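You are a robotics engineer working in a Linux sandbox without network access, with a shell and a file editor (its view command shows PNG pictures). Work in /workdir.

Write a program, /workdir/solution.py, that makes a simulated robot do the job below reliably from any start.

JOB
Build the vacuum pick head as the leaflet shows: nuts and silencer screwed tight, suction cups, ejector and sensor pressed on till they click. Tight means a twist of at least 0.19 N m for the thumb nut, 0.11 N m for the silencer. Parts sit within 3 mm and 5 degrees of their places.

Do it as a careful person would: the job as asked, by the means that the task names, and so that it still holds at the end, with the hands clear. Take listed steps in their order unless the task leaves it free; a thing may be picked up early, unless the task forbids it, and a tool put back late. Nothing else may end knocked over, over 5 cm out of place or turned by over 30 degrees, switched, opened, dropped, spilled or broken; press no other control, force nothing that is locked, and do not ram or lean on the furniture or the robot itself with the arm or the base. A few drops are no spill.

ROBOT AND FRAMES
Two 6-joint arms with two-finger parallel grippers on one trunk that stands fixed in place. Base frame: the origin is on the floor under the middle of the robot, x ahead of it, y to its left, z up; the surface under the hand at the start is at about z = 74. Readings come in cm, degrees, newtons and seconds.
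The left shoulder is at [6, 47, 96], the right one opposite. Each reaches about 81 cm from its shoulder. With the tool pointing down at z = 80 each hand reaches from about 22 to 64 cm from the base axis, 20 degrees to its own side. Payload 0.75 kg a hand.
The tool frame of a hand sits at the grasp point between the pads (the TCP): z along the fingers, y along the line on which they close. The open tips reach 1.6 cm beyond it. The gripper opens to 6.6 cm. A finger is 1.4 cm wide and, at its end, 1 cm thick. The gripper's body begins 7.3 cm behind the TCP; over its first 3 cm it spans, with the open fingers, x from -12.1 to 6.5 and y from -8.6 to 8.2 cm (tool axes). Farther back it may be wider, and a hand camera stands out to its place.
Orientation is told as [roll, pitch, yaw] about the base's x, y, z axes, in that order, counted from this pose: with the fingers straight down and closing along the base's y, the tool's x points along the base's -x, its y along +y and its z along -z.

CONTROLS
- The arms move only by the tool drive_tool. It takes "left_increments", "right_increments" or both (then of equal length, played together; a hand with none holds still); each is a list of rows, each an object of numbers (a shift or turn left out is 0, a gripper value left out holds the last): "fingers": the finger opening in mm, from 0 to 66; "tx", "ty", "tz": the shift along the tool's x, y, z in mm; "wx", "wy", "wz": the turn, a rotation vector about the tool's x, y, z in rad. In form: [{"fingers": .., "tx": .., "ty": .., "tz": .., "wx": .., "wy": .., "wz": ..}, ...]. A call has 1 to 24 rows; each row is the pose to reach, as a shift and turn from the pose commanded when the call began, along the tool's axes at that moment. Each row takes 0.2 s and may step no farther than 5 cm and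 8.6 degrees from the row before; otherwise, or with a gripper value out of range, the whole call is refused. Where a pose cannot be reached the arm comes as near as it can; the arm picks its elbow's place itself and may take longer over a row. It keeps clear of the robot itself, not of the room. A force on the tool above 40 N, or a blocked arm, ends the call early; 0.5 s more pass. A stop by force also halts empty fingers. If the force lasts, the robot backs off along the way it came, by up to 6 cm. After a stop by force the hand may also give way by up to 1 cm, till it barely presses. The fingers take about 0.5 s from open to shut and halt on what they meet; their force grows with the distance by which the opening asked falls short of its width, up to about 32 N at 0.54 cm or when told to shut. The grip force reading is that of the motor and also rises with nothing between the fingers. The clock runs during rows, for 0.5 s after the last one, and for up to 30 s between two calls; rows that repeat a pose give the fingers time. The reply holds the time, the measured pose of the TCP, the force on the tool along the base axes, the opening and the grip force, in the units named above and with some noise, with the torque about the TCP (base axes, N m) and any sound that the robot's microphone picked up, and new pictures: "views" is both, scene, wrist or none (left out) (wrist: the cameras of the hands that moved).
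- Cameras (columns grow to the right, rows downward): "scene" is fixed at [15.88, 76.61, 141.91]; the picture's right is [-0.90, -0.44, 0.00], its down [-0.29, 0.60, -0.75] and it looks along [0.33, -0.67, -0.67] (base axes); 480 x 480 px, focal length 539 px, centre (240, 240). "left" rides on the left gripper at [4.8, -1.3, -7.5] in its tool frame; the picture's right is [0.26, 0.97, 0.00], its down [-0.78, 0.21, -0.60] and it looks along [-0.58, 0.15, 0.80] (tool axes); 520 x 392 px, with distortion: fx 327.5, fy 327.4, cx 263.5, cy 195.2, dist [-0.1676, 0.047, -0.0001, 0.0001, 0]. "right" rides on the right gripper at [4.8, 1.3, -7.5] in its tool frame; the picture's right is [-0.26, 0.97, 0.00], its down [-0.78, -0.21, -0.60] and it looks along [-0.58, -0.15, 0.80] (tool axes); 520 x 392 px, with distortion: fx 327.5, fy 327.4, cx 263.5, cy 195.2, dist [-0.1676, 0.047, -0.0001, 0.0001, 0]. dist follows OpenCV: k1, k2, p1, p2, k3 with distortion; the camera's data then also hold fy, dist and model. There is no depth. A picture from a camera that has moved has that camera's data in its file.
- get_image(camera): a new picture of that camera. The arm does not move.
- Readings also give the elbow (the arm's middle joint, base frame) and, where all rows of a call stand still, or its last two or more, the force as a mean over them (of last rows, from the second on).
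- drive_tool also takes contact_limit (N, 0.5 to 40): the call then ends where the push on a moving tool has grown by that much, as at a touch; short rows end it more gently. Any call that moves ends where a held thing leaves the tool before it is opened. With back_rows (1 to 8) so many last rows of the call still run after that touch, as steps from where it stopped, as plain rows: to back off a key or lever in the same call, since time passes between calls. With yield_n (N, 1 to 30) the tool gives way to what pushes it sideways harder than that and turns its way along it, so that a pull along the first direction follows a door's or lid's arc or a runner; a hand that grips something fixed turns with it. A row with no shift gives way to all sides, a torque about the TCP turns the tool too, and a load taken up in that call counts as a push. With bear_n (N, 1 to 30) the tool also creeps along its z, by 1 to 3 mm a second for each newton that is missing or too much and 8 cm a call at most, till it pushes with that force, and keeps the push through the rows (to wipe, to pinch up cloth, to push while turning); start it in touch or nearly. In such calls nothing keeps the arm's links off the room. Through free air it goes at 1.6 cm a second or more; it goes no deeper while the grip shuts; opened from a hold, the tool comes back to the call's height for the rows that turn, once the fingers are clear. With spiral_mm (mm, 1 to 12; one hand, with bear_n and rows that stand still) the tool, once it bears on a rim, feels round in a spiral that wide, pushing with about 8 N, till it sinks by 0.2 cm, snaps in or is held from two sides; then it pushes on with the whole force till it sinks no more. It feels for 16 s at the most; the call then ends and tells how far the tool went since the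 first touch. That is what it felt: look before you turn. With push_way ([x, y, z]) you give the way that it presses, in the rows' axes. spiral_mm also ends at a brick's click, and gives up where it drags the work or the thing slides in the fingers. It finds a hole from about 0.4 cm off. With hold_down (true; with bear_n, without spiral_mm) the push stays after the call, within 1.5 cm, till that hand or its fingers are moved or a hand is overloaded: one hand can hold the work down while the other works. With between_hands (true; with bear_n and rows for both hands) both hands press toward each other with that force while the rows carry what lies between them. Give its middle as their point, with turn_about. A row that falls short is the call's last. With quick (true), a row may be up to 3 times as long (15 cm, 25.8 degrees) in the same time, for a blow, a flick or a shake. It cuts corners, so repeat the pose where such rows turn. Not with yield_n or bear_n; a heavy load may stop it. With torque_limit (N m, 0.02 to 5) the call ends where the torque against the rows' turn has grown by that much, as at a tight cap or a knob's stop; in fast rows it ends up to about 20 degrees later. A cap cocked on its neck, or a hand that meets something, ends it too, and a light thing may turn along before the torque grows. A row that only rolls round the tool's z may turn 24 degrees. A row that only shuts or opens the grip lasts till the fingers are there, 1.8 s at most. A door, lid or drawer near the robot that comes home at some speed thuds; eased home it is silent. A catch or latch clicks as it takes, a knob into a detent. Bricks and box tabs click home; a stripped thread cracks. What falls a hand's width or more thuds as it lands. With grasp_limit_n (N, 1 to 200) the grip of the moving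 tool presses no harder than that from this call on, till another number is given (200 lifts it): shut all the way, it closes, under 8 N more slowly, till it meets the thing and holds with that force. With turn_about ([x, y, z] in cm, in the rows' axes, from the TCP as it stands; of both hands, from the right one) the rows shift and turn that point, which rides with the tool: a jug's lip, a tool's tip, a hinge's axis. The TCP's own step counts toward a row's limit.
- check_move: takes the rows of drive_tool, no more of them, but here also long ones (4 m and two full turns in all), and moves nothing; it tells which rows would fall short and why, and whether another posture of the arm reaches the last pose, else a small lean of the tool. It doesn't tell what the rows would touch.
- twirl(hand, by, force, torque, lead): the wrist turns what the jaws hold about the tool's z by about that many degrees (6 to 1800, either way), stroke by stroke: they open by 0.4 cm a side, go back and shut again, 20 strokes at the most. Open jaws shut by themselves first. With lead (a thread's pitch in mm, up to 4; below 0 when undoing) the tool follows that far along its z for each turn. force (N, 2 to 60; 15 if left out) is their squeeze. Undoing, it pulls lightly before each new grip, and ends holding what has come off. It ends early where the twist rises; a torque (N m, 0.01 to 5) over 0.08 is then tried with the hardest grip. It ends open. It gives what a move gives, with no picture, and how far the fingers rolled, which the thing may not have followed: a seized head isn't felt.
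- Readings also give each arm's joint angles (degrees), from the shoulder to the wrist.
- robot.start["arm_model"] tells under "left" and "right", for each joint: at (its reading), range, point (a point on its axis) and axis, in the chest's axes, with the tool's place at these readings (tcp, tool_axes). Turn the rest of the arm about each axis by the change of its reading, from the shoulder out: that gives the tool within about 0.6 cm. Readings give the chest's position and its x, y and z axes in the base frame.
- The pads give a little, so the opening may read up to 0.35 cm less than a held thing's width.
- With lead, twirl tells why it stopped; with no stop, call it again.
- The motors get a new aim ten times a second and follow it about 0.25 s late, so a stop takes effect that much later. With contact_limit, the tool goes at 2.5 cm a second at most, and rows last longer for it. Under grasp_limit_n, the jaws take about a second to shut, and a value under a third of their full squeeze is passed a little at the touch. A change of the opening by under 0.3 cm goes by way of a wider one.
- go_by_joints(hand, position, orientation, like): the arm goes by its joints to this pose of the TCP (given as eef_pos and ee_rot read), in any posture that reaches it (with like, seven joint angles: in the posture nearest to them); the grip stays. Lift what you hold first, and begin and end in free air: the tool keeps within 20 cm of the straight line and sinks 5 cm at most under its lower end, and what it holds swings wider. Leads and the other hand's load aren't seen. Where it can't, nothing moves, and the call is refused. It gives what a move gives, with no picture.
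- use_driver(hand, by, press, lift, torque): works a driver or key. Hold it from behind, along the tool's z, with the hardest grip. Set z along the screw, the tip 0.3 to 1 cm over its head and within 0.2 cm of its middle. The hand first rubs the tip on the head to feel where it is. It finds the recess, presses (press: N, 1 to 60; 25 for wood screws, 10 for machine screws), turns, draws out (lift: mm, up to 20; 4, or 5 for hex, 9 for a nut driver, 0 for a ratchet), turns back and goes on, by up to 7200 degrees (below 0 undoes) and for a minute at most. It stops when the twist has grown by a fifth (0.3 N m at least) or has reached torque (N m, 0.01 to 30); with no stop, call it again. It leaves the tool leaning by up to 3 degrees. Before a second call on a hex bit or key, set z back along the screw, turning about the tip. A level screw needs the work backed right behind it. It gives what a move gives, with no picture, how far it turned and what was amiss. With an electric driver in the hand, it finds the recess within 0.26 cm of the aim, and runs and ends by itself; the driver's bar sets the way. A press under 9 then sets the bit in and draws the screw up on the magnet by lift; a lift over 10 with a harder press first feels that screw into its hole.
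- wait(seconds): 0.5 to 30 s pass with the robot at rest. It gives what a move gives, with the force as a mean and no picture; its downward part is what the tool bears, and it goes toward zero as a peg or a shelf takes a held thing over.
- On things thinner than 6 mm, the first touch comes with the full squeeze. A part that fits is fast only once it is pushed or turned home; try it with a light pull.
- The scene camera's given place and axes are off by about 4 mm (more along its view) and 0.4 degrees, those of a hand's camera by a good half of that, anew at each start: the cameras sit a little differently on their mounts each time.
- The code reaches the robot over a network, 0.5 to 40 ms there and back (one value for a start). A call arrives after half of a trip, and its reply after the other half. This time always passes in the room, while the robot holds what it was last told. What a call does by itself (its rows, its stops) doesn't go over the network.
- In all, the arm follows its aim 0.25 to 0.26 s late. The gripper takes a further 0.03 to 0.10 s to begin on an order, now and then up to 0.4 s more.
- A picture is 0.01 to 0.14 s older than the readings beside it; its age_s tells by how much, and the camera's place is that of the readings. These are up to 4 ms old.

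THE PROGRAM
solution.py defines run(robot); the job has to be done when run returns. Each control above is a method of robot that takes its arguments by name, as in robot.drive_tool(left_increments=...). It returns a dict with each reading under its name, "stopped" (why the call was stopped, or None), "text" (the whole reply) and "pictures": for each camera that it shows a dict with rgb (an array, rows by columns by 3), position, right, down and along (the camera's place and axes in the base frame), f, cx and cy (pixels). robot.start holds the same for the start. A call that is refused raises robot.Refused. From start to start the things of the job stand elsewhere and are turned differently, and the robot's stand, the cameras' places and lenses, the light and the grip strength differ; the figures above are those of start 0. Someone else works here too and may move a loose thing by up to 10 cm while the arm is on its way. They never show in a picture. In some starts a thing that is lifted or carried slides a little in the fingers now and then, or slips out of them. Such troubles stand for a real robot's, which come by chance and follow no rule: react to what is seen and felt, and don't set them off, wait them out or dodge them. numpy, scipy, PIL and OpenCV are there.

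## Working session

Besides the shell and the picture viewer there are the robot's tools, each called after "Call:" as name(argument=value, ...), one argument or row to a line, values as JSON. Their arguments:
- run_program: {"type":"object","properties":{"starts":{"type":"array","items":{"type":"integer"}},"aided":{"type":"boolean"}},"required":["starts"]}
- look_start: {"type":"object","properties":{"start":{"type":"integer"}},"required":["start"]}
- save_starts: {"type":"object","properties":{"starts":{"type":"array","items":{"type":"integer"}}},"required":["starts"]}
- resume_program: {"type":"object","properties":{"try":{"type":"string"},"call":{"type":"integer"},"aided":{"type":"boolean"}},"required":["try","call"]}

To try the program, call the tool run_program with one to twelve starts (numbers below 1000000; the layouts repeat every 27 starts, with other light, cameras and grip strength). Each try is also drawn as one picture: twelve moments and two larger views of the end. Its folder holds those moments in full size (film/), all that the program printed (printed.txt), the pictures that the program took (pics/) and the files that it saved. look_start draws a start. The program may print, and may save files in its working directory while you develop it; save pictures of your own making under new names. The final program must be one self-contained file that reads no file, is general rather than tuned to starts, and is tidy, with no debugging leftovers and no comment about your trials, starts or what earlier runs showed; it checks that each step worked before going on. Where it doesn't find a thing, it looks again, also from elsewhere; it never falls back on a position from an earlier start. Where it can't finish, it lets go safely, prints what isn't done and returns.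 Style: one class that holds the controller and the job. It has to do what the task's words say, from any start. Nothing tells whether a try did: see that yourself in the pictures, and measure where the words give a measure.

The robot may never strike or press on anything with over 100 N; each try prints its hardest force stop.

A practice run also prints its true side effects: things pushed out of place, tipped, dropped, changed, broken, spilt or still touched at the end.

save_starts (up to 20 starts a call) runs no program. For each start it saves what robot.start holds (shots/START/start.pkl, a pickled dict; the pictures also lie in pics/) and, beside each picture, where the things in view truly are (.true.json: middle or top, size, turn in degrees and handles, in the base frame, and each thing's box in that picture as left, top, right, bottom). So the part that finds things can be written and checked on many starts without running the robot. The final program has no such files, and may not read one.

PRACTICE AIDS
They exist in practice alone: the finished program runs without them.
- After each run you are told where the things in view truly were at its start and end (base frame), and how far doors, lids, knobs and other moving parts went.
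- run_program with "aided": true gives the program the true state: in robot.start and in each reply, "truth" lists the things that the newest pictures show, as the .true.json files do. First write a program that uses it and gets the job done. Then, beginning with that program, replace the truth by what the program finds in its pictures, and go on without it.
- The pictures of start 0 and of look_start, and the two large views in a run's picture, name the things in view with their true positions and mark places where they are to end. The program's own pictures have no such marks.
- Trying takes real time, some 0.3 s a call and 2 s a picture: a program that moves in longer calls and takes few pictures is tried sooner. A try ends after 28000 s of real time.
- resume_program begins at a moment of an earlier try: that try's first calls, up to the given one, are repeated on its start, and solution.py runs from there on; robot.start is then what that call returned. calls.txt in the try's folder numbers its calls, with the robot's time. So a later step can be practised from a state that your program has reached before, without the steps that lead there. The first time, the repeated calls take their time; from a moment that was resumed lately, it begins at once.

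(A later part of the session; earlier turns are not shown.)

```bash
cd /workdir; ls; wc -l src/*; cat build.sh; ls runs | tail -15
```

```text
__pycache__
an1.py
an2.py
brief.sh
build.sh
calls.py
cc.py
ds.py
ed.py
exp.py
fn.sh
geo.py
lag.py
last.sh
m_body.py
m_fing.py
maps.py
meas.py
off.py
old
pics
pics.py
pk.py
rp.py
runs
shots
show.py
solution.py
src
start0
sv.py
t1.py
t10.py
t11.py
t12.py
t13.py
t14.py
t15.py
t16.py
t17.py
t18.py
t19.py
t2.py
t20.py
t21.py
t22.py
t23.py
t24.py
t25.py
t26.py
t27.py
t28.py
t29.py
t3.py
t30.py
t31.py
t32.py
t33.py
t34.py
t35.py
t36.py
t37.py
t38.py
t39.py
t4.py
t40.py
t41.py
t42.py
t43.py
t44.py
t5.py
t6.py
t7.py
t8.py
t9.py
tau.py
tmp
tr.py
track.py
   175 src/a_base.py
   194 src/b_vision.py
   489 src/c_parts.py
   338 src/c_scene.py
   519 src/d_ctrl.py
   280 src/e_plan.py
   532 src/f_job.py
    23 src/x_drop.py
    17 src/x_probe.py
    90 src/z_dev.py
  2657 total
#!/bin/bash
# build.sh dev [extra parts] | final  -> solution.py
cd /workdir; out=solution.py; : > $out; mode=$1; shift
for p in a_base b_vision c_parts c_scene d_ctrl e_plan f_job "$@"; do cat src/$p.py >> $out; done
if [ "$mode" = final ]; then sed -i '/#D$/d' $out; else cat src/z_dev.py >> $out; fi
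python3 -m py_compile $out && wc -l $out
030_start161
030_start170
030_start176
030_start177
030_start178
031_start162
031_start164
031_start165
031_start166
031_start168
031_start169
031_start171
031_start172
031_start184
031_start187
```

```bash
cd /workdir; ./build.sh final; grep -n -E "#D|note\(|checkpoint|_tb|truth|open\(|pickle" solution.py | head; cat src/a_base.py src/f_job.py
```

```text
2491 solution.py
"""Builds the vacuum pick head with two soft arms, guided by their wrist cameras.

Lengths are in cm and angles in radians. Poses are 4 x 4 matrices in the base frame; small
motions are 6-vectors (turn, shift).
"""
from contextlib import suppress
from dataclasses import dataclass, replace
from functools import lru_cache, partial
from itertools import product

import cv2
import numpy as np
from scipy.spatial.transform import Rotation

DEG = np.pi / 180
HANDS = ("left", "right")
SIDE = {"left": 1, "right": -1}
TABLE = 74.0
UP = np.array([0.0, 0.0, 1.0])
TOOL_DOWN = np.diag([-1.0, 1.0, -1.0, 1.0])


# ---------------------------------------------------------------------------- rigid motions

def shift(x=0.0, y=0.0, z=0.0):
    pose = np.eye(4)
    pose[:3, 3] = x, y, z
    return pose


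def turn(x=0.0, y=0.0, z=0.0):
    """The pose that turns by the rotation vector (x, y, z)."""
    pose = np.eye(4)
    pose[:3, :3] = cv2.Rodrigues(np.array([x, y, z], float))[0]
    return pose


def motion(vector):
    pose = turn(*vector[:3])
    pose[:3, 3] = vector[3:]
    return pose


def vector_of(pose):
    return np.r_[Rotation.from_matrix(pose[:3, :3]).as_rotvec(), pose[:3, 3]]


def inverse(pose):
    result = np.eye(4)
    result[:3, :3] = pose[:3, :3].T
    result[:3, 3] = -pose[:3, :3].T @ pose[:3, 3]
    return result


def carry(pose, points):
    return np.asarray(points, float) @ pose[:3, :3].T + pose[:3, 3]


def carry_all(poses, points):
    """The points as each of many poses carries them."""
    return points @ np.swapaxes(poses[..., :3, :3], -1, -2) + poses[..., None, :3, 3]


def adjoint(pose):
    """Maps a small motion in the axes of the pose to the same motion in its parent's axes."""
    result = np.zeros((6, 6))
    result[:3, :3] = result[3:, 3:] = pose[:3, :3]
    result[3:, :3] = np.cross(pose[:3, 3], pose[:3, :3].T).T
    return result


def norm(vectors):
    return np.linalg.norm(vectors, axis=-1)


def unit(vectors):
    vectors = np.asarray(vectors, float)
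    return vectors / np.maximum(norm(vectors), 1e-12)[..., None]


def excess(values, limit):
    return np.maximum(values - limit, 0)


def bearing(vector):
    return np.arctan2(vector[1], vector[0])


def angle_between(a, b):
    return np.arccos(np.clip(np.dot(unit(a), unit(b)), -1, 1))


def swing(a, b):
    """The least turn that takes the direction a to the direction b."""
    return turn(*unit(np.cross(a, b)) * angle_between(a, b))


def twisted(pose, angle):
    """The pose turned about the plumb line through its own place."""
    return shift(*pose[:3, 3]) @ turn(z=angle) @ shift(*-pose[:3, 3]) @ pose


def flat_pose(x, y, yaw, z=TABLE):
    return shift(x, y, z) @ turn(z=yaw)


def flat_poses(places):
    """Poses on the table for an array whose last axis holds x, y and yaw."""
    x, y, yaw = np.moveaxis(places, -1, 0)
    poses = np.tile(shift(z=TABLE), (*x.shape, 1, 1))
    poses[..., 0, 0] = poses[..., 1, 1] = np.cos(yaw)
    poses[..., 1, 0], poses[..., 0, 1] = np.sin(yaw), -np.sin(yaw)
    poses[..., 0, 3], poses[..., 1, 3] = x, y
    return poses


def firmness(turns, shifts):
    """The information matrix of a pose known to these standard deviations."""
    return np.diag(1 / np.r_[np.broadcast_to(turns, 3), np.broadcast_to(shifts, 3)] ** 2)


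def leaning_tool(x, y, z, yaw=0.0, lean=0.0):
    """A tool pose whose fingers point down, and ahead by the lean."""
    return flat_pose(x, y, yaw, z) @ turn(y=-lean) @ TOOL_DOWN


# ---------------------------------------------------------------------------- arm kinematics

UPPER_ARM, FOREARM, HAND_LENGTH, ELBOW_BEND = 30.59, 30.0, 19.98, 11.31 * DEG
UPRIGHT_REACH, LEANING_REACH = 58.5, 66.0
FLANGE = turn(y=-np.pi / 2) @ TOOL_DOWN
JOINT_LOW = np.array([-130, -60, 28, -125, 14, -165]) * DEG
JOINT_HIGH = np.array([130, 68.5, 150, 125, 122, 165]) * DEG
JOINT_STIFFNESS = np.array([210, 460, 400, 60, 100, 24]) / DEG
SMALLEST_TRIM = np.array([0.025, 0.08, 0.08, 0.08, 0.08, 0.2]) * DEG
JOINT_SCATTER = np.array([0.2, 0.4, 0.7, 0.3, 0.4, 0.3]) * DEG


def arm_chain(shoulder, joints):
    """The tool's pose, and each joint's small motion per radian as a column, in base axes."""
    base = shift(*shoulder) @ turn(z=joints[0])
    elbow = base @ turn(y=joints[1] + ELBOW_BEND) @ shift(z=UPPER_ARM)
    wrist = elbow @ turn(y=joints[2] - ELBOW_BEND - np.pi / 2) @ shift(FOREARM) @ turn(joints[3])
    hand = wrist @ turn(y=joints[4]) @ turn(joints[5])
    links = ((base, 2), (base, 1), (elbow, 1), (wrist, 0), (wrist, 1), (hand, 0))
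    axes = np.array([link[:3, column] for link, column in links])
    points = np.array([link[:3, 3] for link, _ in links])
    return hand @ shift(HAND_LENGTH) @ FLANGE, np.c_[axes, np.cross(points, axes)].T


def arm_joints(shoulder, tools):
    """The joints, elbow up and wrist bent down, for one or many tool poses; NaN out of reach."""
    x, y, z = np.moveaxis(tools[..., :3, 3] - HAND_LENGTH * tools[..., :3, 2] - shoulder, -1, 0)
    azimuth, radius = np.arctan2(y, x), np.hypot(x, y)
    span = np.hypot(radius, z)
    cosine = (UPPER_ARM ** 2 + span ** 2 - FOREARM ** 2) / (2 * UPPER_ARM * span)
    upper = np.arctan2(z, radius) + np.arccos(np.where(cosine < 1, cosine, np.nan))
    lower = np.arctan2(z - UPPER_ARM * np.sin(upper), radius - UPPER_ARM * np.cos(upper))
    ahead = np.stack([np.cos(azimuth) * np.cos(lower), np.sin(azimuth) * np.cos(lower),
                      np.sin(lower)], -1)
    across = np.stack([-np.sin(azimuth), np.cos(azimuth), 0 * azimuth], -1)
    hand = np.stack([ahead, across, np.cross(ahead, across)], -2) @ tools[..., :3, :3]
    hand = hand @ FLANGE[:3, :3].T
    return np.stack([azimuth, np.pi / 2 - upper - ELBOW_BEND, upper + ELBOW_BEND - lower,
                     np.arctan2(hand[..., 1, 0], -hand[..., 2, 0]),
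                     np.arccos(np.clip(hand[..., 0, 0], -1, 1)),
                     np.arctan2(hand[..., 0, 1], hand[..., 0, 2])], -1)


def joint_lead(joints, rising):
    """How far a joint's command must lead it, against friction and sag, to keep it moving."""
    radius = UPPER_ARM * np.sin(joints[1] + ELBOW_BEND) + FOREARM * np.sin(joints[1] + joints[2])
    return DEG * np.where(rising, [0.12, -0.1, 0.35, 0.12, 0.15, 0.15],
                          [-0.12, -0.1 - 0.048 * radius, -0.35, -0.12, -0.15, -0.15])

    # ------------------------------------------------------------------------ taking and leaving

    def sight_part(self, hand, part, reaches, height=0.06):
        """Corrects a part's pose from where the hand is; the part must be about where it was."""
        shot, middle = self.look(hand), middle_of(part)
        tilt = (0.2 if part.kind.profile and part.pose[2, 2] > 0.99 else 1.0) * DEG
        prior = about(part.pose, middle, firmness((tilt, tilt, 6 * DEG), (0.6, 0.6, height)))
        fit = fit_thing([shot], part.kind, part.pose, prior, reaches)
        note("  sight", part.kind.name, middle_of(Thing(part.kind, fit.pose)) - middle, round(angle_between(fit.pose[:3, 2], part.pose[:3, 2]) / DEG, 1), fit.count, round(fit.share, 2))  #D
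        if fit.share < 0.45 or norm(middle_of(Thing(part.kind, fit.pose)) - middle) > 1.0:
            raise Setback(f"the {part.kind.name} is not where it was")
        part.pose = fit.pose

    def close_on(self, hand, width, squeeze=200):
        self.set_fingers(hand, 0, squeeze)
        if squeeze > 20: note("  shut", self.gap(hand), width)  #D
        if not width - 0.55 < self.gap(hand) < width + 0.4:
            raise Setback("the fingers did not close on the part as they should")

    def grip(self, part, move):
        """Closes a hand on a part, looking at it before the way down and between the fingers."""
        tools, widths, _ = grasps_of(part.kind)
        hand, width = move.hand, widths[move.grasp]

        def tool():
            return level(part) @ tools[move.grasp, move.spin]

        self.travel(hand, tool() @ shift(z=-5), fingers=width + OPENING)
        self.sight_part(hand, part, (14, 9, 5, 3, 2))
        self.reach(hand, tool() @ shift(z=-2), 0.2, 0.3, 2)
        for _ in range(3):
            self.reach(hand, tool(), 0.1, 0.2, pace=1.0)
            self.sight_part(hand, part, (8, 5, 3, 2))
            miss = (inverse(tool()) @ self.tool(hand))[:3, 3]
            note("  at grasp", miss, truth_in_tool(self, hand, part))  #D
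            if (np.abs(miss) < (0.22, 0.25, 0.33)).all():
                break
        held = seated(part.kind, inverse(self.tool(hand)) @ level(part))
        self.close_on(hand, width)
        self.load = Load(hand, part.kind, width, held, held)
        self.load.seen = self.sight_load(self.look(hand), 2 * DEG, 0.3).pose

    def sight_load(self, shot, turns, shifts, reaches=(14, 9, 5, 3, 2)):
        """Fits the held part to a shot, letting it turn and shift by about so much."""
        load = self.load
        bare = replace(shot, camera=self.mount[load.hand], hidden=np.zeros_like(shot.hidden))
        prior = firmness(turns * np.array([0.08, 1, 0.08]), shifts * np.array([1, 0.07, 1]))
        return fit_thing([bare], load.kind, load.seen, about(load.seen, (0, 0, 0.8), prior),
                         reaches, edges_past_fingers)

    def watch_load(self):
        """Follows a part that has slid in the fingers; returns the shot with the part hidden."""
        load = self.load
        shot = self.look(load.hand)
        still = self.sight_load(shot, 0.01 * DEG, 0.001, (2,))
        fit, turned = (self.sight_load(shot, turns * DEG, 0.3) for turns in (0.1, 4))
        counts = still.count, fit.count, turned.count  #D
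        if turned.count > max(fit.count, still.count) + 12:
            fit = turned
        slid = fit.pose @ inverse(load.seen)
        note("  load", vector_of(slid)[1] / DEG, carry(slid, load.pose[:3, 3]) - load.pose[:3, 3], fit.count, still.count, round(fit.share, 2), counts[1:], "H", load.pose[:3, 3], truth_in_tool(self, load.hand, load))  #D
        if fit.share > 0.3 and fit.count > 1.15 * still.count + 4:
            load.pose = min(slid @ load.pose, fit.pose,
                            key=lambda pose: norm((pose - load.pose)[:3, 3]))
            load.seen = fit.pose
            note("  SLID to", load.pose[:3, 3], load.pose is fit.pose)  #D
        return masked(shot, [Thing(load.kind, self.tool(load.hand) @ load.pose)], 3)

    def lift(self, part, move):
        self.grip(part, move)
        self.loose.remove(part)
        if self.slide(move.hand, shift(z=3.5) @ self.tool(move.hand))["stopped"]:
            raise Setback(f"the {part.kind.name} did not come up")

    def let_go(self, hand):
        """Opens the fingers a little and draws them back."""
        self.load = None
        self.relax(hand)
        self.set_fingers(hand, self.opening[hand])
        self.slide(hand, self.tool(hand) @ shift(z=-5))

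    def best_spin(self, goal, seat=None):
        """Of the poses like the goal, the one to which the held part is most easily brought."""
        load = self.load
        goals = goal @ spins_of(load.kind)
        costs = self.tool_costs((goals @ inverse(load.pose))[None], np.array([load.width]),
                                self.things(), seat, -0.15)[HANDS.index(load.hand), 0]
        if np.isinf(costs).all():
            raise Setback(f"the {load.kind.name} cannot be brought there as it is held")
        return goals[costs.argmin()]

    def put_down(self, rest):
        load, hand = self.load, self.load.hand
        rest = self.best_spin(rest)
        self.travel(hand, shift(z=3.5) @ rest @ inverse(load.pose))
        self.watch_load()
        tool = rest @ inverse(load.pose)
        self.descend(hand, shift(z=0.45) @ tool, 0.3)
        self.slide(hand, shift(z=-0.08) @ tool, 0.3, push=-1.5 * UP)
        note("  placed", self.tool(hand)[:3, 3] - tool[:3, 3], rest[:3, 3])  #D
        self.loose.append(Thing(load.kind, shift(*(self.tool(hand) - tool)[:2, 3]) @ rest))
        self.let_go(hand)

    def shift_part(self, part, move):
        """Takes a part to the rest of a move, and returns it as it then is."""
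        note("SHIFT", part.kind.name, describe(part, move))  #D
        if np.isinf(move.cost):
            raise Setback(f"the {part.kind.name} cannot be grasped")
        self.lift(part, move)
        self.put_down(move.rest)
        return self.loose[-1]

    def put_aside(self, part, keep_clear):
        part = self.inspect(part)
        self.shift_part(part, self.way_aside(part, keep_clear))

    # ------------------------------------------------------------------------ moving by dragging

    def bring_body_in_reach(self):
        """Drags the body by its bar till the hands can work on all of its seats."""
        while self.overreach(self.body) > 0:
            move, in_way = self.way_of_body()
            note("BODY", self.overreach(self.body), (move.rest - self.body)[:2, 3], vector_of(move.rest @ inverse(self.body))[2] / DEG, [p.kind.name for p in in_way], describe(Thing(BODY, self.body), move))  #D
            if in_way:
                way = vector_of(inverse(self.body) @ move.rest)
                self.put_aside(in_way[0], [Thing(BODY, self.body @ motion(share * way))
                                           for share in (0.3, 0.6, 1.0)])
            else:
                self.drag_body(move)
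            self.spend()

    def drag_body(self, move):
        """Drags the body to the rest of a move; to turn it, the hand must turn farther."""
        hand, grasp = move.hand, grasps_of(BODY)[0][move.grasp, 0]
        self.travel(hand, self.body @ grasp @ shift(z=-6), fingers=3.6 + OPENING)
        before = self.body
        if not self.refit_body([self.look(hand)]) or norm((self.body - before)[:3, 3]) > 1.5:
            raise Setback("the body is not where it was")
        for back in (2.5, 0):
            self.reach(hand, self.body @ grasp @ shift(z=-back), 0.15, 0.2)
        self.close_on(hand, 3.6)
        way = np.round(vector_of(inverse(self.body) @ move.rest)[2], 2)
        grasp = inverse(self.body) @ twisted(self.tool(hand), np.sign(way) * GRIP_PLAY)
        try:
            self.haul(hand, move.rest @ grasp)
        finally:
            body = self.tool(hand) @ inverse(grasp)
            x, y, _ = carry(body, (0, BAR_Y, 1.8))
            self.body = flat_pose(x, y, bearing(body[:3, 0])) @ shift(y=-BAR_Y)
        self.let_go(hand)
        self.find_body(self.views(self.outline(), (24, 36)))
        note("  dragged", (self.body - move.rest)[:2, 3], vector_of(move.rest @ inverse(self.body))[2] / DEG, self.overreach(self.body))  #D

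    def haul(self, hand, goal):
        """Moves the tool level to a pose, pulling the harder the more a load holds it back."""
        pull = np.zeros(3)
        for _ in range(4):
            if self.slide(hand, goal, 1.0, push=pull)["stopped"]:
                raise Setback("a dragged thing is stuck")
            miss = (goal - self.tool(hand))[:3, 3] * (1, 1, 0)
            note("  haul", miss, pull, self.tool(hand)[2, 3] - goal[2, 3])  #D
< truncated lines 338-387 >
...:
                return self.put_aside(gone[0], [clearing])
        if part.kind is not STRIP:
            raise Setback(f"the {part.kind.name} cannot be grasped")
        return self.sweep_strip(part)

    def insert(self, seat):
        """Tries the held part on its seat, at places round about, till it goes home."""
        load, hand = self.load, self.load.hand
        place = inverse(self.body) @ self.best_spin(self.body @ seat.pose, seat)

        def home():
            return self.body @ place @ inverse(load.pose)

        rims = [0.0]
        for pecks in PECKS:
            self.travel(hand, shift(z=seat.travel + 3.5) @ home())
            if not self.refit_body([self.watch_load()]):
                raise Setback("the body is not where it was")
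            mark_bias(self, seat)  #D
            self.begun.append(seat)
            outward = turn(z=bearing(home()[:3, 3] - self.shoulder[hand]))
            for peck in pecks:
                entry = shift(*carry(outward, (*peck, seat.travel))) @ home()
                entered = self.enter(hand, seat, entry, rims)
                if entered and self.press(hand, seat, home()):
                    self.filled.append(seat)
                    return
                rise = entry[2, 3] + 0.8 - self.tool(hand)[2, 3]
                self.slide(hand, shift(z=rise) @ self.tool(hand), 1.0)
                if entered:
                    break
        raise Setback(f"the {seat.kind.name} does not go home")

    def enter(self, hand, seat, entry, rims):
        """Sets the part lightly on the mouth of its seat; tells whether it sinks in.

        rims holds the heights at which it has come to rest so far; a new one is added.
        """
        def height():
            return self.tool(hand)[2, 3] - entry[2, 3]

        def sunk():
            return self.clicked() or height() < min(max(rims), 0.15) - seat.depth

        self.sounds = ""
        self.descend(hand, shift(z=0.35) @ entry, 0.08)
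        if not seat.depth:
            return True
        before = self.tool(hand)[:3, 3] - entry[:3, 3]  #D
        stopped = self.slide(hand, shift(z=-0.1) @ entry, 0.25, push=-4 * UP, rest=2)["stopped"]
        first = height()  #D
        for most in (np.inf, -0.15):
            if not stopped and not sunk() and height() < most:
                stopped = self.bear_down(hand, 3.5)["stopped"]
        note("  peck", seat.kind.name, before, first, self.tool(hand)[:3, 3] - entry[:3, 3], self.sounds, true_miss(self, seat), sunk())  #D
        if stopped:
            raise Setback("the arm was stopped at the seat: " + stopped)
        rims.append(height())
        return sunk()

    def clicked(self):
        return "snap" in self.sounds or "click" in self.sounds

    def press(self, hand, seat, home):
        """Brings a part that has entered down to its seat or its thread; tells whether it did."""
        home = shift(*(self.tool(hand) - home)[:2, 3]) @ home
        if not seat.click:
            return bool(seat.twist) or self.lower(hand, home)
        for force in np.arange(4, seat.click + 3, 3):
            if self.clicked():
                break
            reply = (self.bear_down(hand, 3) if force > 4
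                     else self.slide(hand, home, 0.3, push=-force * UP, rest=2))
            if reply["stopped"]:
                break
        note("  pressed", force, (self.tool(hand) - home)[2, 3], self.sounds)  #D
        return self.clicked()

    def lower(self, hand, home):
        """Leads a part down its guides step by step, and works it free wherever it catches."""
        def height():
            return self.tool(hand)[2, 3] - home[2, 3]

        goal, sizes = height(), [0.3, 0.4, 0.5, 0.5, 0.6, 0.6]
        while goal > 0 or height() > 0.3:
            if height() < goal + 0.3:
                goal = max(height() - 0.45, -0.1)
                reply = self.slide(hand, shift(z=goal) @ home, 0.25, push=np.zeros(3))
            elif sizes:
                note("  caught", height(), goal, (self.tool(hand) - home)[:2, 3], self.load and true_miss(self, next(s for s in SEATS if s not in self.finished)))  #D
                self.bear_down(hand, 1.5)
                reply = self.wiggle(hand, sizes.pop(0))
                home = shift(*(self.tool(hand) - home)[:2, 3]) @ home
            else:
                return False
            if reply["stopped"]:
                return False
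        note("  lowered", height())  #D
        return not self.bear_down(hand, 3)["stopped"]

    def screw(self, hand, seat, part, turns):
        """Runs a part down its thread in a grip that slips at its seat, then tightens it."""
        turned = 0.0
        if turns:
            turned = STROKE - self.joints(hand)[5]
            self.roll(hand, STROKE, torque_limit=0.1)
        for _ in range(int(1.2 * seat.turns) + 5):
            self.turn_back(hand, seat, part, -STROKE)
            self.close_on(hand, seat.kind.grips[0][4], 10)
            stopped = self.roll(hand, STROKE, torque_limit=0.06)["stopped"]
            turned += STROKE + self.joints(hand)[5]
            note("  stroke", round(turned / DEG), bool(stopped), self.state[hand + "_ft_torque"][2], (inverse(self.body @ seat.pose) @ part.pose)[:3, 3], (self.tool(hand) - part.pose)[:3, 3])  #D
            due = turned > 2 * np.pi * (0.4 * turns if stopped else turns + 0.5)
            if due and self.tighten(hand, seat, part):
                return
        raise Setback(f"the {seat.kind.name} does not get tight")

    def turn_back(self, hand, seat, part, angle):
        """Turns the open hand back round a screwed part, and centres it there by sight."""
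        _, _, grip, _, width = seat.kind.grips[0]

        def centre(across):
            tool = self.tool(hand)
            goal = swing(tool[:3, 2], -UP) @ tool
            goal[:3, 3] = *part.pose[:2, 3], TABLE + seat.pose[2, 3] + grip + 1.25
            if norm((goal - tool)[:2, 3]) > across or abs((goal - tool)[2, 3]) > 0.25:
                note("  centre", (goal - tool)[:3, 3])  #D
                self.reach(hand, goal, 0.13, 0.2, pace=0.5)

        self.set_fingers(hand, width + OPENING)
        centre(0.45)
        self.roll(hand, angle)
        self.aim[hand] = self.aim[hand] @ turn(z=self.joints(hand)[5] - angle)
        self.sight_part(hand, part, (10, 6, 4, 2), 0.15)
        centre(0.22)

    def tighten(self, hand, seat, part):
        """Turns on with the hardest grip till the twist is well over what is asked for."""
        def twist_at(angle):
            return self.roll(hand, angle * DEG)[hand + "_ft_torque"][2]

        self.turn_back(hand, seat, part, -50 * DEG)
        friction = np.clip(twist_at(-45), 0.02, 0.08)
        self.close_on(hand, seat.kind.grips[0][4])
        twist = 0.0
        for angle in range(-42, 46, 3):
            twist = max(twist, twist_at(angle) - friction)
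            if twist > 1.5 * seat.twist or angle > -12 and twist < 0.07:
                break
        note("  tighten", angle, round(twist, 3), friction, self.sounds)  #D
        return twist > 1.15 * seat.twist

    def offset(self, seat, part):
        return (part.pose - self.body @ seat.pose)[:3, 3]

    def fit_on_seat(self, shots, seat):
        """The best fit of a seat's part to the shots, at any height on its way in."""
        others = [Thing(BODY_BUT_STUDS, self.body)] + self.mounted(self.body, seat)
        fits = [fit_thing(shots, seat.kind, self.body @ seat.pose @ shift(z=height),
                          firmness(0.7 * DEG, (0.04, 0.04, 0.3)), (6, 4, 3, 2),
                          partial(edges_among, others))
                for height in np.arange(0, seat.travel + 0.2, 0.45)]
        return max(fits, key=lambda fit: fit.share)

    def part_on(self, seat):
        """Looks at a seat from the side; returns the part as it stands there, if there is one."""
        shots = []
        for _ in range(3):
            home = Thing(seat.kind, self.body @ seat.pose)
            points = np.vstack([middle_of(home) + ring_of(6.0), points_of(home)[::12]])
            shots.append(self.view(points, (19, 30), shots, 45 * DEG))
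            if not self.refit_body(shots):
                raise Setback("the body is not where it was")
            fit = self.fit_on_seat(shots, seat)
            part = Thing(seat.kind, fit.pose)
            note("  sits", seat.kind.name, self.offset(seat, part), round(fit.share, 2), fit.count, truth_on_body(self, part, True))  #D
            if fit.share > 0.72 and norm(self.offset(seat, part)) < 0.22:
                break
        if fit.share > 0.66:
            self.filled = without(self.filled, seat) + [seat]
            return part
        self.begun, self.pushed = without(self.begun, seat), without(self.pushed, seat)
        if seat in self.filled:
            self.filled.remove(seat)
            raise Setback(f"the {seat.kind.name} has not stayed on its seat")
        return None

    def push_again(self, seat, part):
        """Takes hold of a part that stands on its seat, and pushes it home or else draws it off."""
        source = self.handling_costs(seat.kind, part.pose, self.things(but=seat), seat)
        move = self.best_move(source, [None], np.zeros((1, 1, 1)), 0)
        if np.isinf(move.cost):
            raise Setback(f"the {seat.kind.name} cannot be grasped on its seat")
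        self.grip(part, move)
        home, self.sounds = shift(z=-self.offset(seat, part)[2]) @ self.tool(move.hand), ""
        if not self.press(move.hand, seat, home) and seat not in self.pushed:
            self.filled.remove(seat)
            raise Setback(f"the {seat.kind.name} does not go home")

    def is_done(self, seat, part):
        """Whether a part has been made fast and is seen to sit at its place."""
        fast = seat in self.pushed or not (seat.click or seat.twist)
        allowed = 0.22 if self.pushed.count(seat) < 2 else 0.35
        return fast and norm(self.offset(seat, part)) < allowed

    def mount_part(self, seat):
        """Does what a seat still needs: its part set on it, made fast, and seen to sit there."""
        part = self.part_on(seat) if seat in self.begun else None
        if part is not None and self.is_done(seat, part):
            self.finished.append(seat)
        elif self.overreach(self.body) > 0:
            self.bring_body_in_reach()
        elif part is None:
            self.fetch(seat)
            self.insert(seat)
            self.finish(seat, seat.turns)
        else:
            self.push_again(seat, part)
            self.finish(seat, 0)

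    def finish(self, seat, turns):
        """Lets go of the part on a seat, after screwing it tight if it has a thread."""
        load, self.load = self.load, None
        if seat.twist:
            height = self.offset(seat, Thing(seat.kind, self.tool(load.hand) @ load.pose))[2]
            pose = self.body @ seat.pose @ shift(z=np.clip(height, 0, seat.travel))
            self.screw(load.hand, seat, Thing(seat.kind, pose), turns)
        self.pushed.append(seat)
        self.let_go(load.hand)

    # ------------------------------------------------------------------------ the job

    def spend(self):
        """Counts an effort, so that no step is tried for ever."""
        self.patience -= 1
        if self.state["clock"] > 3000: self.patience = -1  #D
        if self.patience < 0:
            raise Unfinished(f"a step failed again and again ({self.trouble})")

    def free_hands(self):
        """Puts down what is still held, and draws the fingers back from whatever they are at."""
        if self.load is not None:
            with suppress(*FAILURES):
                self.rescue_load()
        for hand in HANDS:
            if self.holds(hand) or self.tool(hand)[2, 3] < TABLE + 9:
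                self.let_go(hand)

    def rescue_load(self):
        """Sets the held part down on a free place, upright if it can be."""
        load = self.load
        self.slide(load.hand, shift(z=4) @ self.tool(load.hand))
        self.watch_load()
        ways = [way for way in attitudes(load.kind, 8) if way[2, 2] > -0.2]
        rests = self.resting_places(load.kind, self.things(), ways, 2 + 8 // len(ways),
                                    SIDE[load.hand] * 20)
        tools = np.array([rest @ spins_of(load.kind) @ inverse(load.pose) for rest in rests])
        costs = self.tool_costs(tools, np.full(len(rests), load.width), self.things(), least=0)
        costs = costs[HANDS.index(load.hand)].min(1) + [3 * (rest[2, 2] < 0.9) for rest in rests]
        self.put_down(rests[costs.argmin()])

    def persist(self, seat):
        """Works on a seat till it is finished; after a setback, frees the hands and looks round."""
        self.patience = 36
        while seat not in self.finished:
            self.spend()
            try:
                if self.trouble:
                    self.free_hands()
                    self.survey()
                    self.trouble = None
                self.mount_part(seat)
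            except FAILURES as failure:
                note("SETBACK", failure, "" if isinstance(failure, Setback) else _tb.format_exc())  #D
                self.trouble = str(failure)
                self.patience -= 2

    def prepare(self):
        """Finds the body, by the fixed camera or else from above, and calibrates the arms on it."""
        for attempt in range(4):
            with suppress(*FAILURES):
                shots = self.overview(attempt - 1) if attempt else [self.look("scene")]
                if self.locate_body(shots) and self.calibrate():
                    return
            note("SETBACK in calibration")  #D
            self.offsets = {hand: np.zeros(6) for hand in HANDS}
            self.mount = dict(self.stated_mount)
        raise Unfinished("the body was not seen well enough to calibrate the arms")

    def assemble(self):
        self.trouble = "the table has not been looked over"
        for seat in SEATS:
            self.persist(seat)
            checkpoint(self, str(SEATS.index(seat)))  #D

    def withdraw(self):
        """Takes the hands clear, with a last look at the whole head if it is complete."""
        self.free_hands()
        self.park("left")
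        if len(self.finished) < len(SEATS):
            self.park("right")
        elif not self.refit_body([self.view(self.outline(), (36, 46), hands=["right"])]):
            print("The last look does not show the head as it was built.")

    def build(self):
        try:
            self.prepare()
            checkpoint(self, "cal")  #D
            self.assemble()
        except Unfinished as trouble:
            print("Stopped:", trouble)
        try:
            self.withdraw()
        except FAILURES as failure:
            print("The hands may not be clear:", failure)
        missing = [seat.kind.name for seat in without(SEATS, *self.finished)]
        print("Not done: " + ", ".join(missing) if missing else "The pick head is built.")


def run(robot):
    PickHeadBuilder(robot).build()
```

```bash
cd /workdir; cp solution.py old/solution_032_final.py; df -h /workdir | tail -1
```

```text
/dev/vda        252G  3.9G   78G   5% /
```

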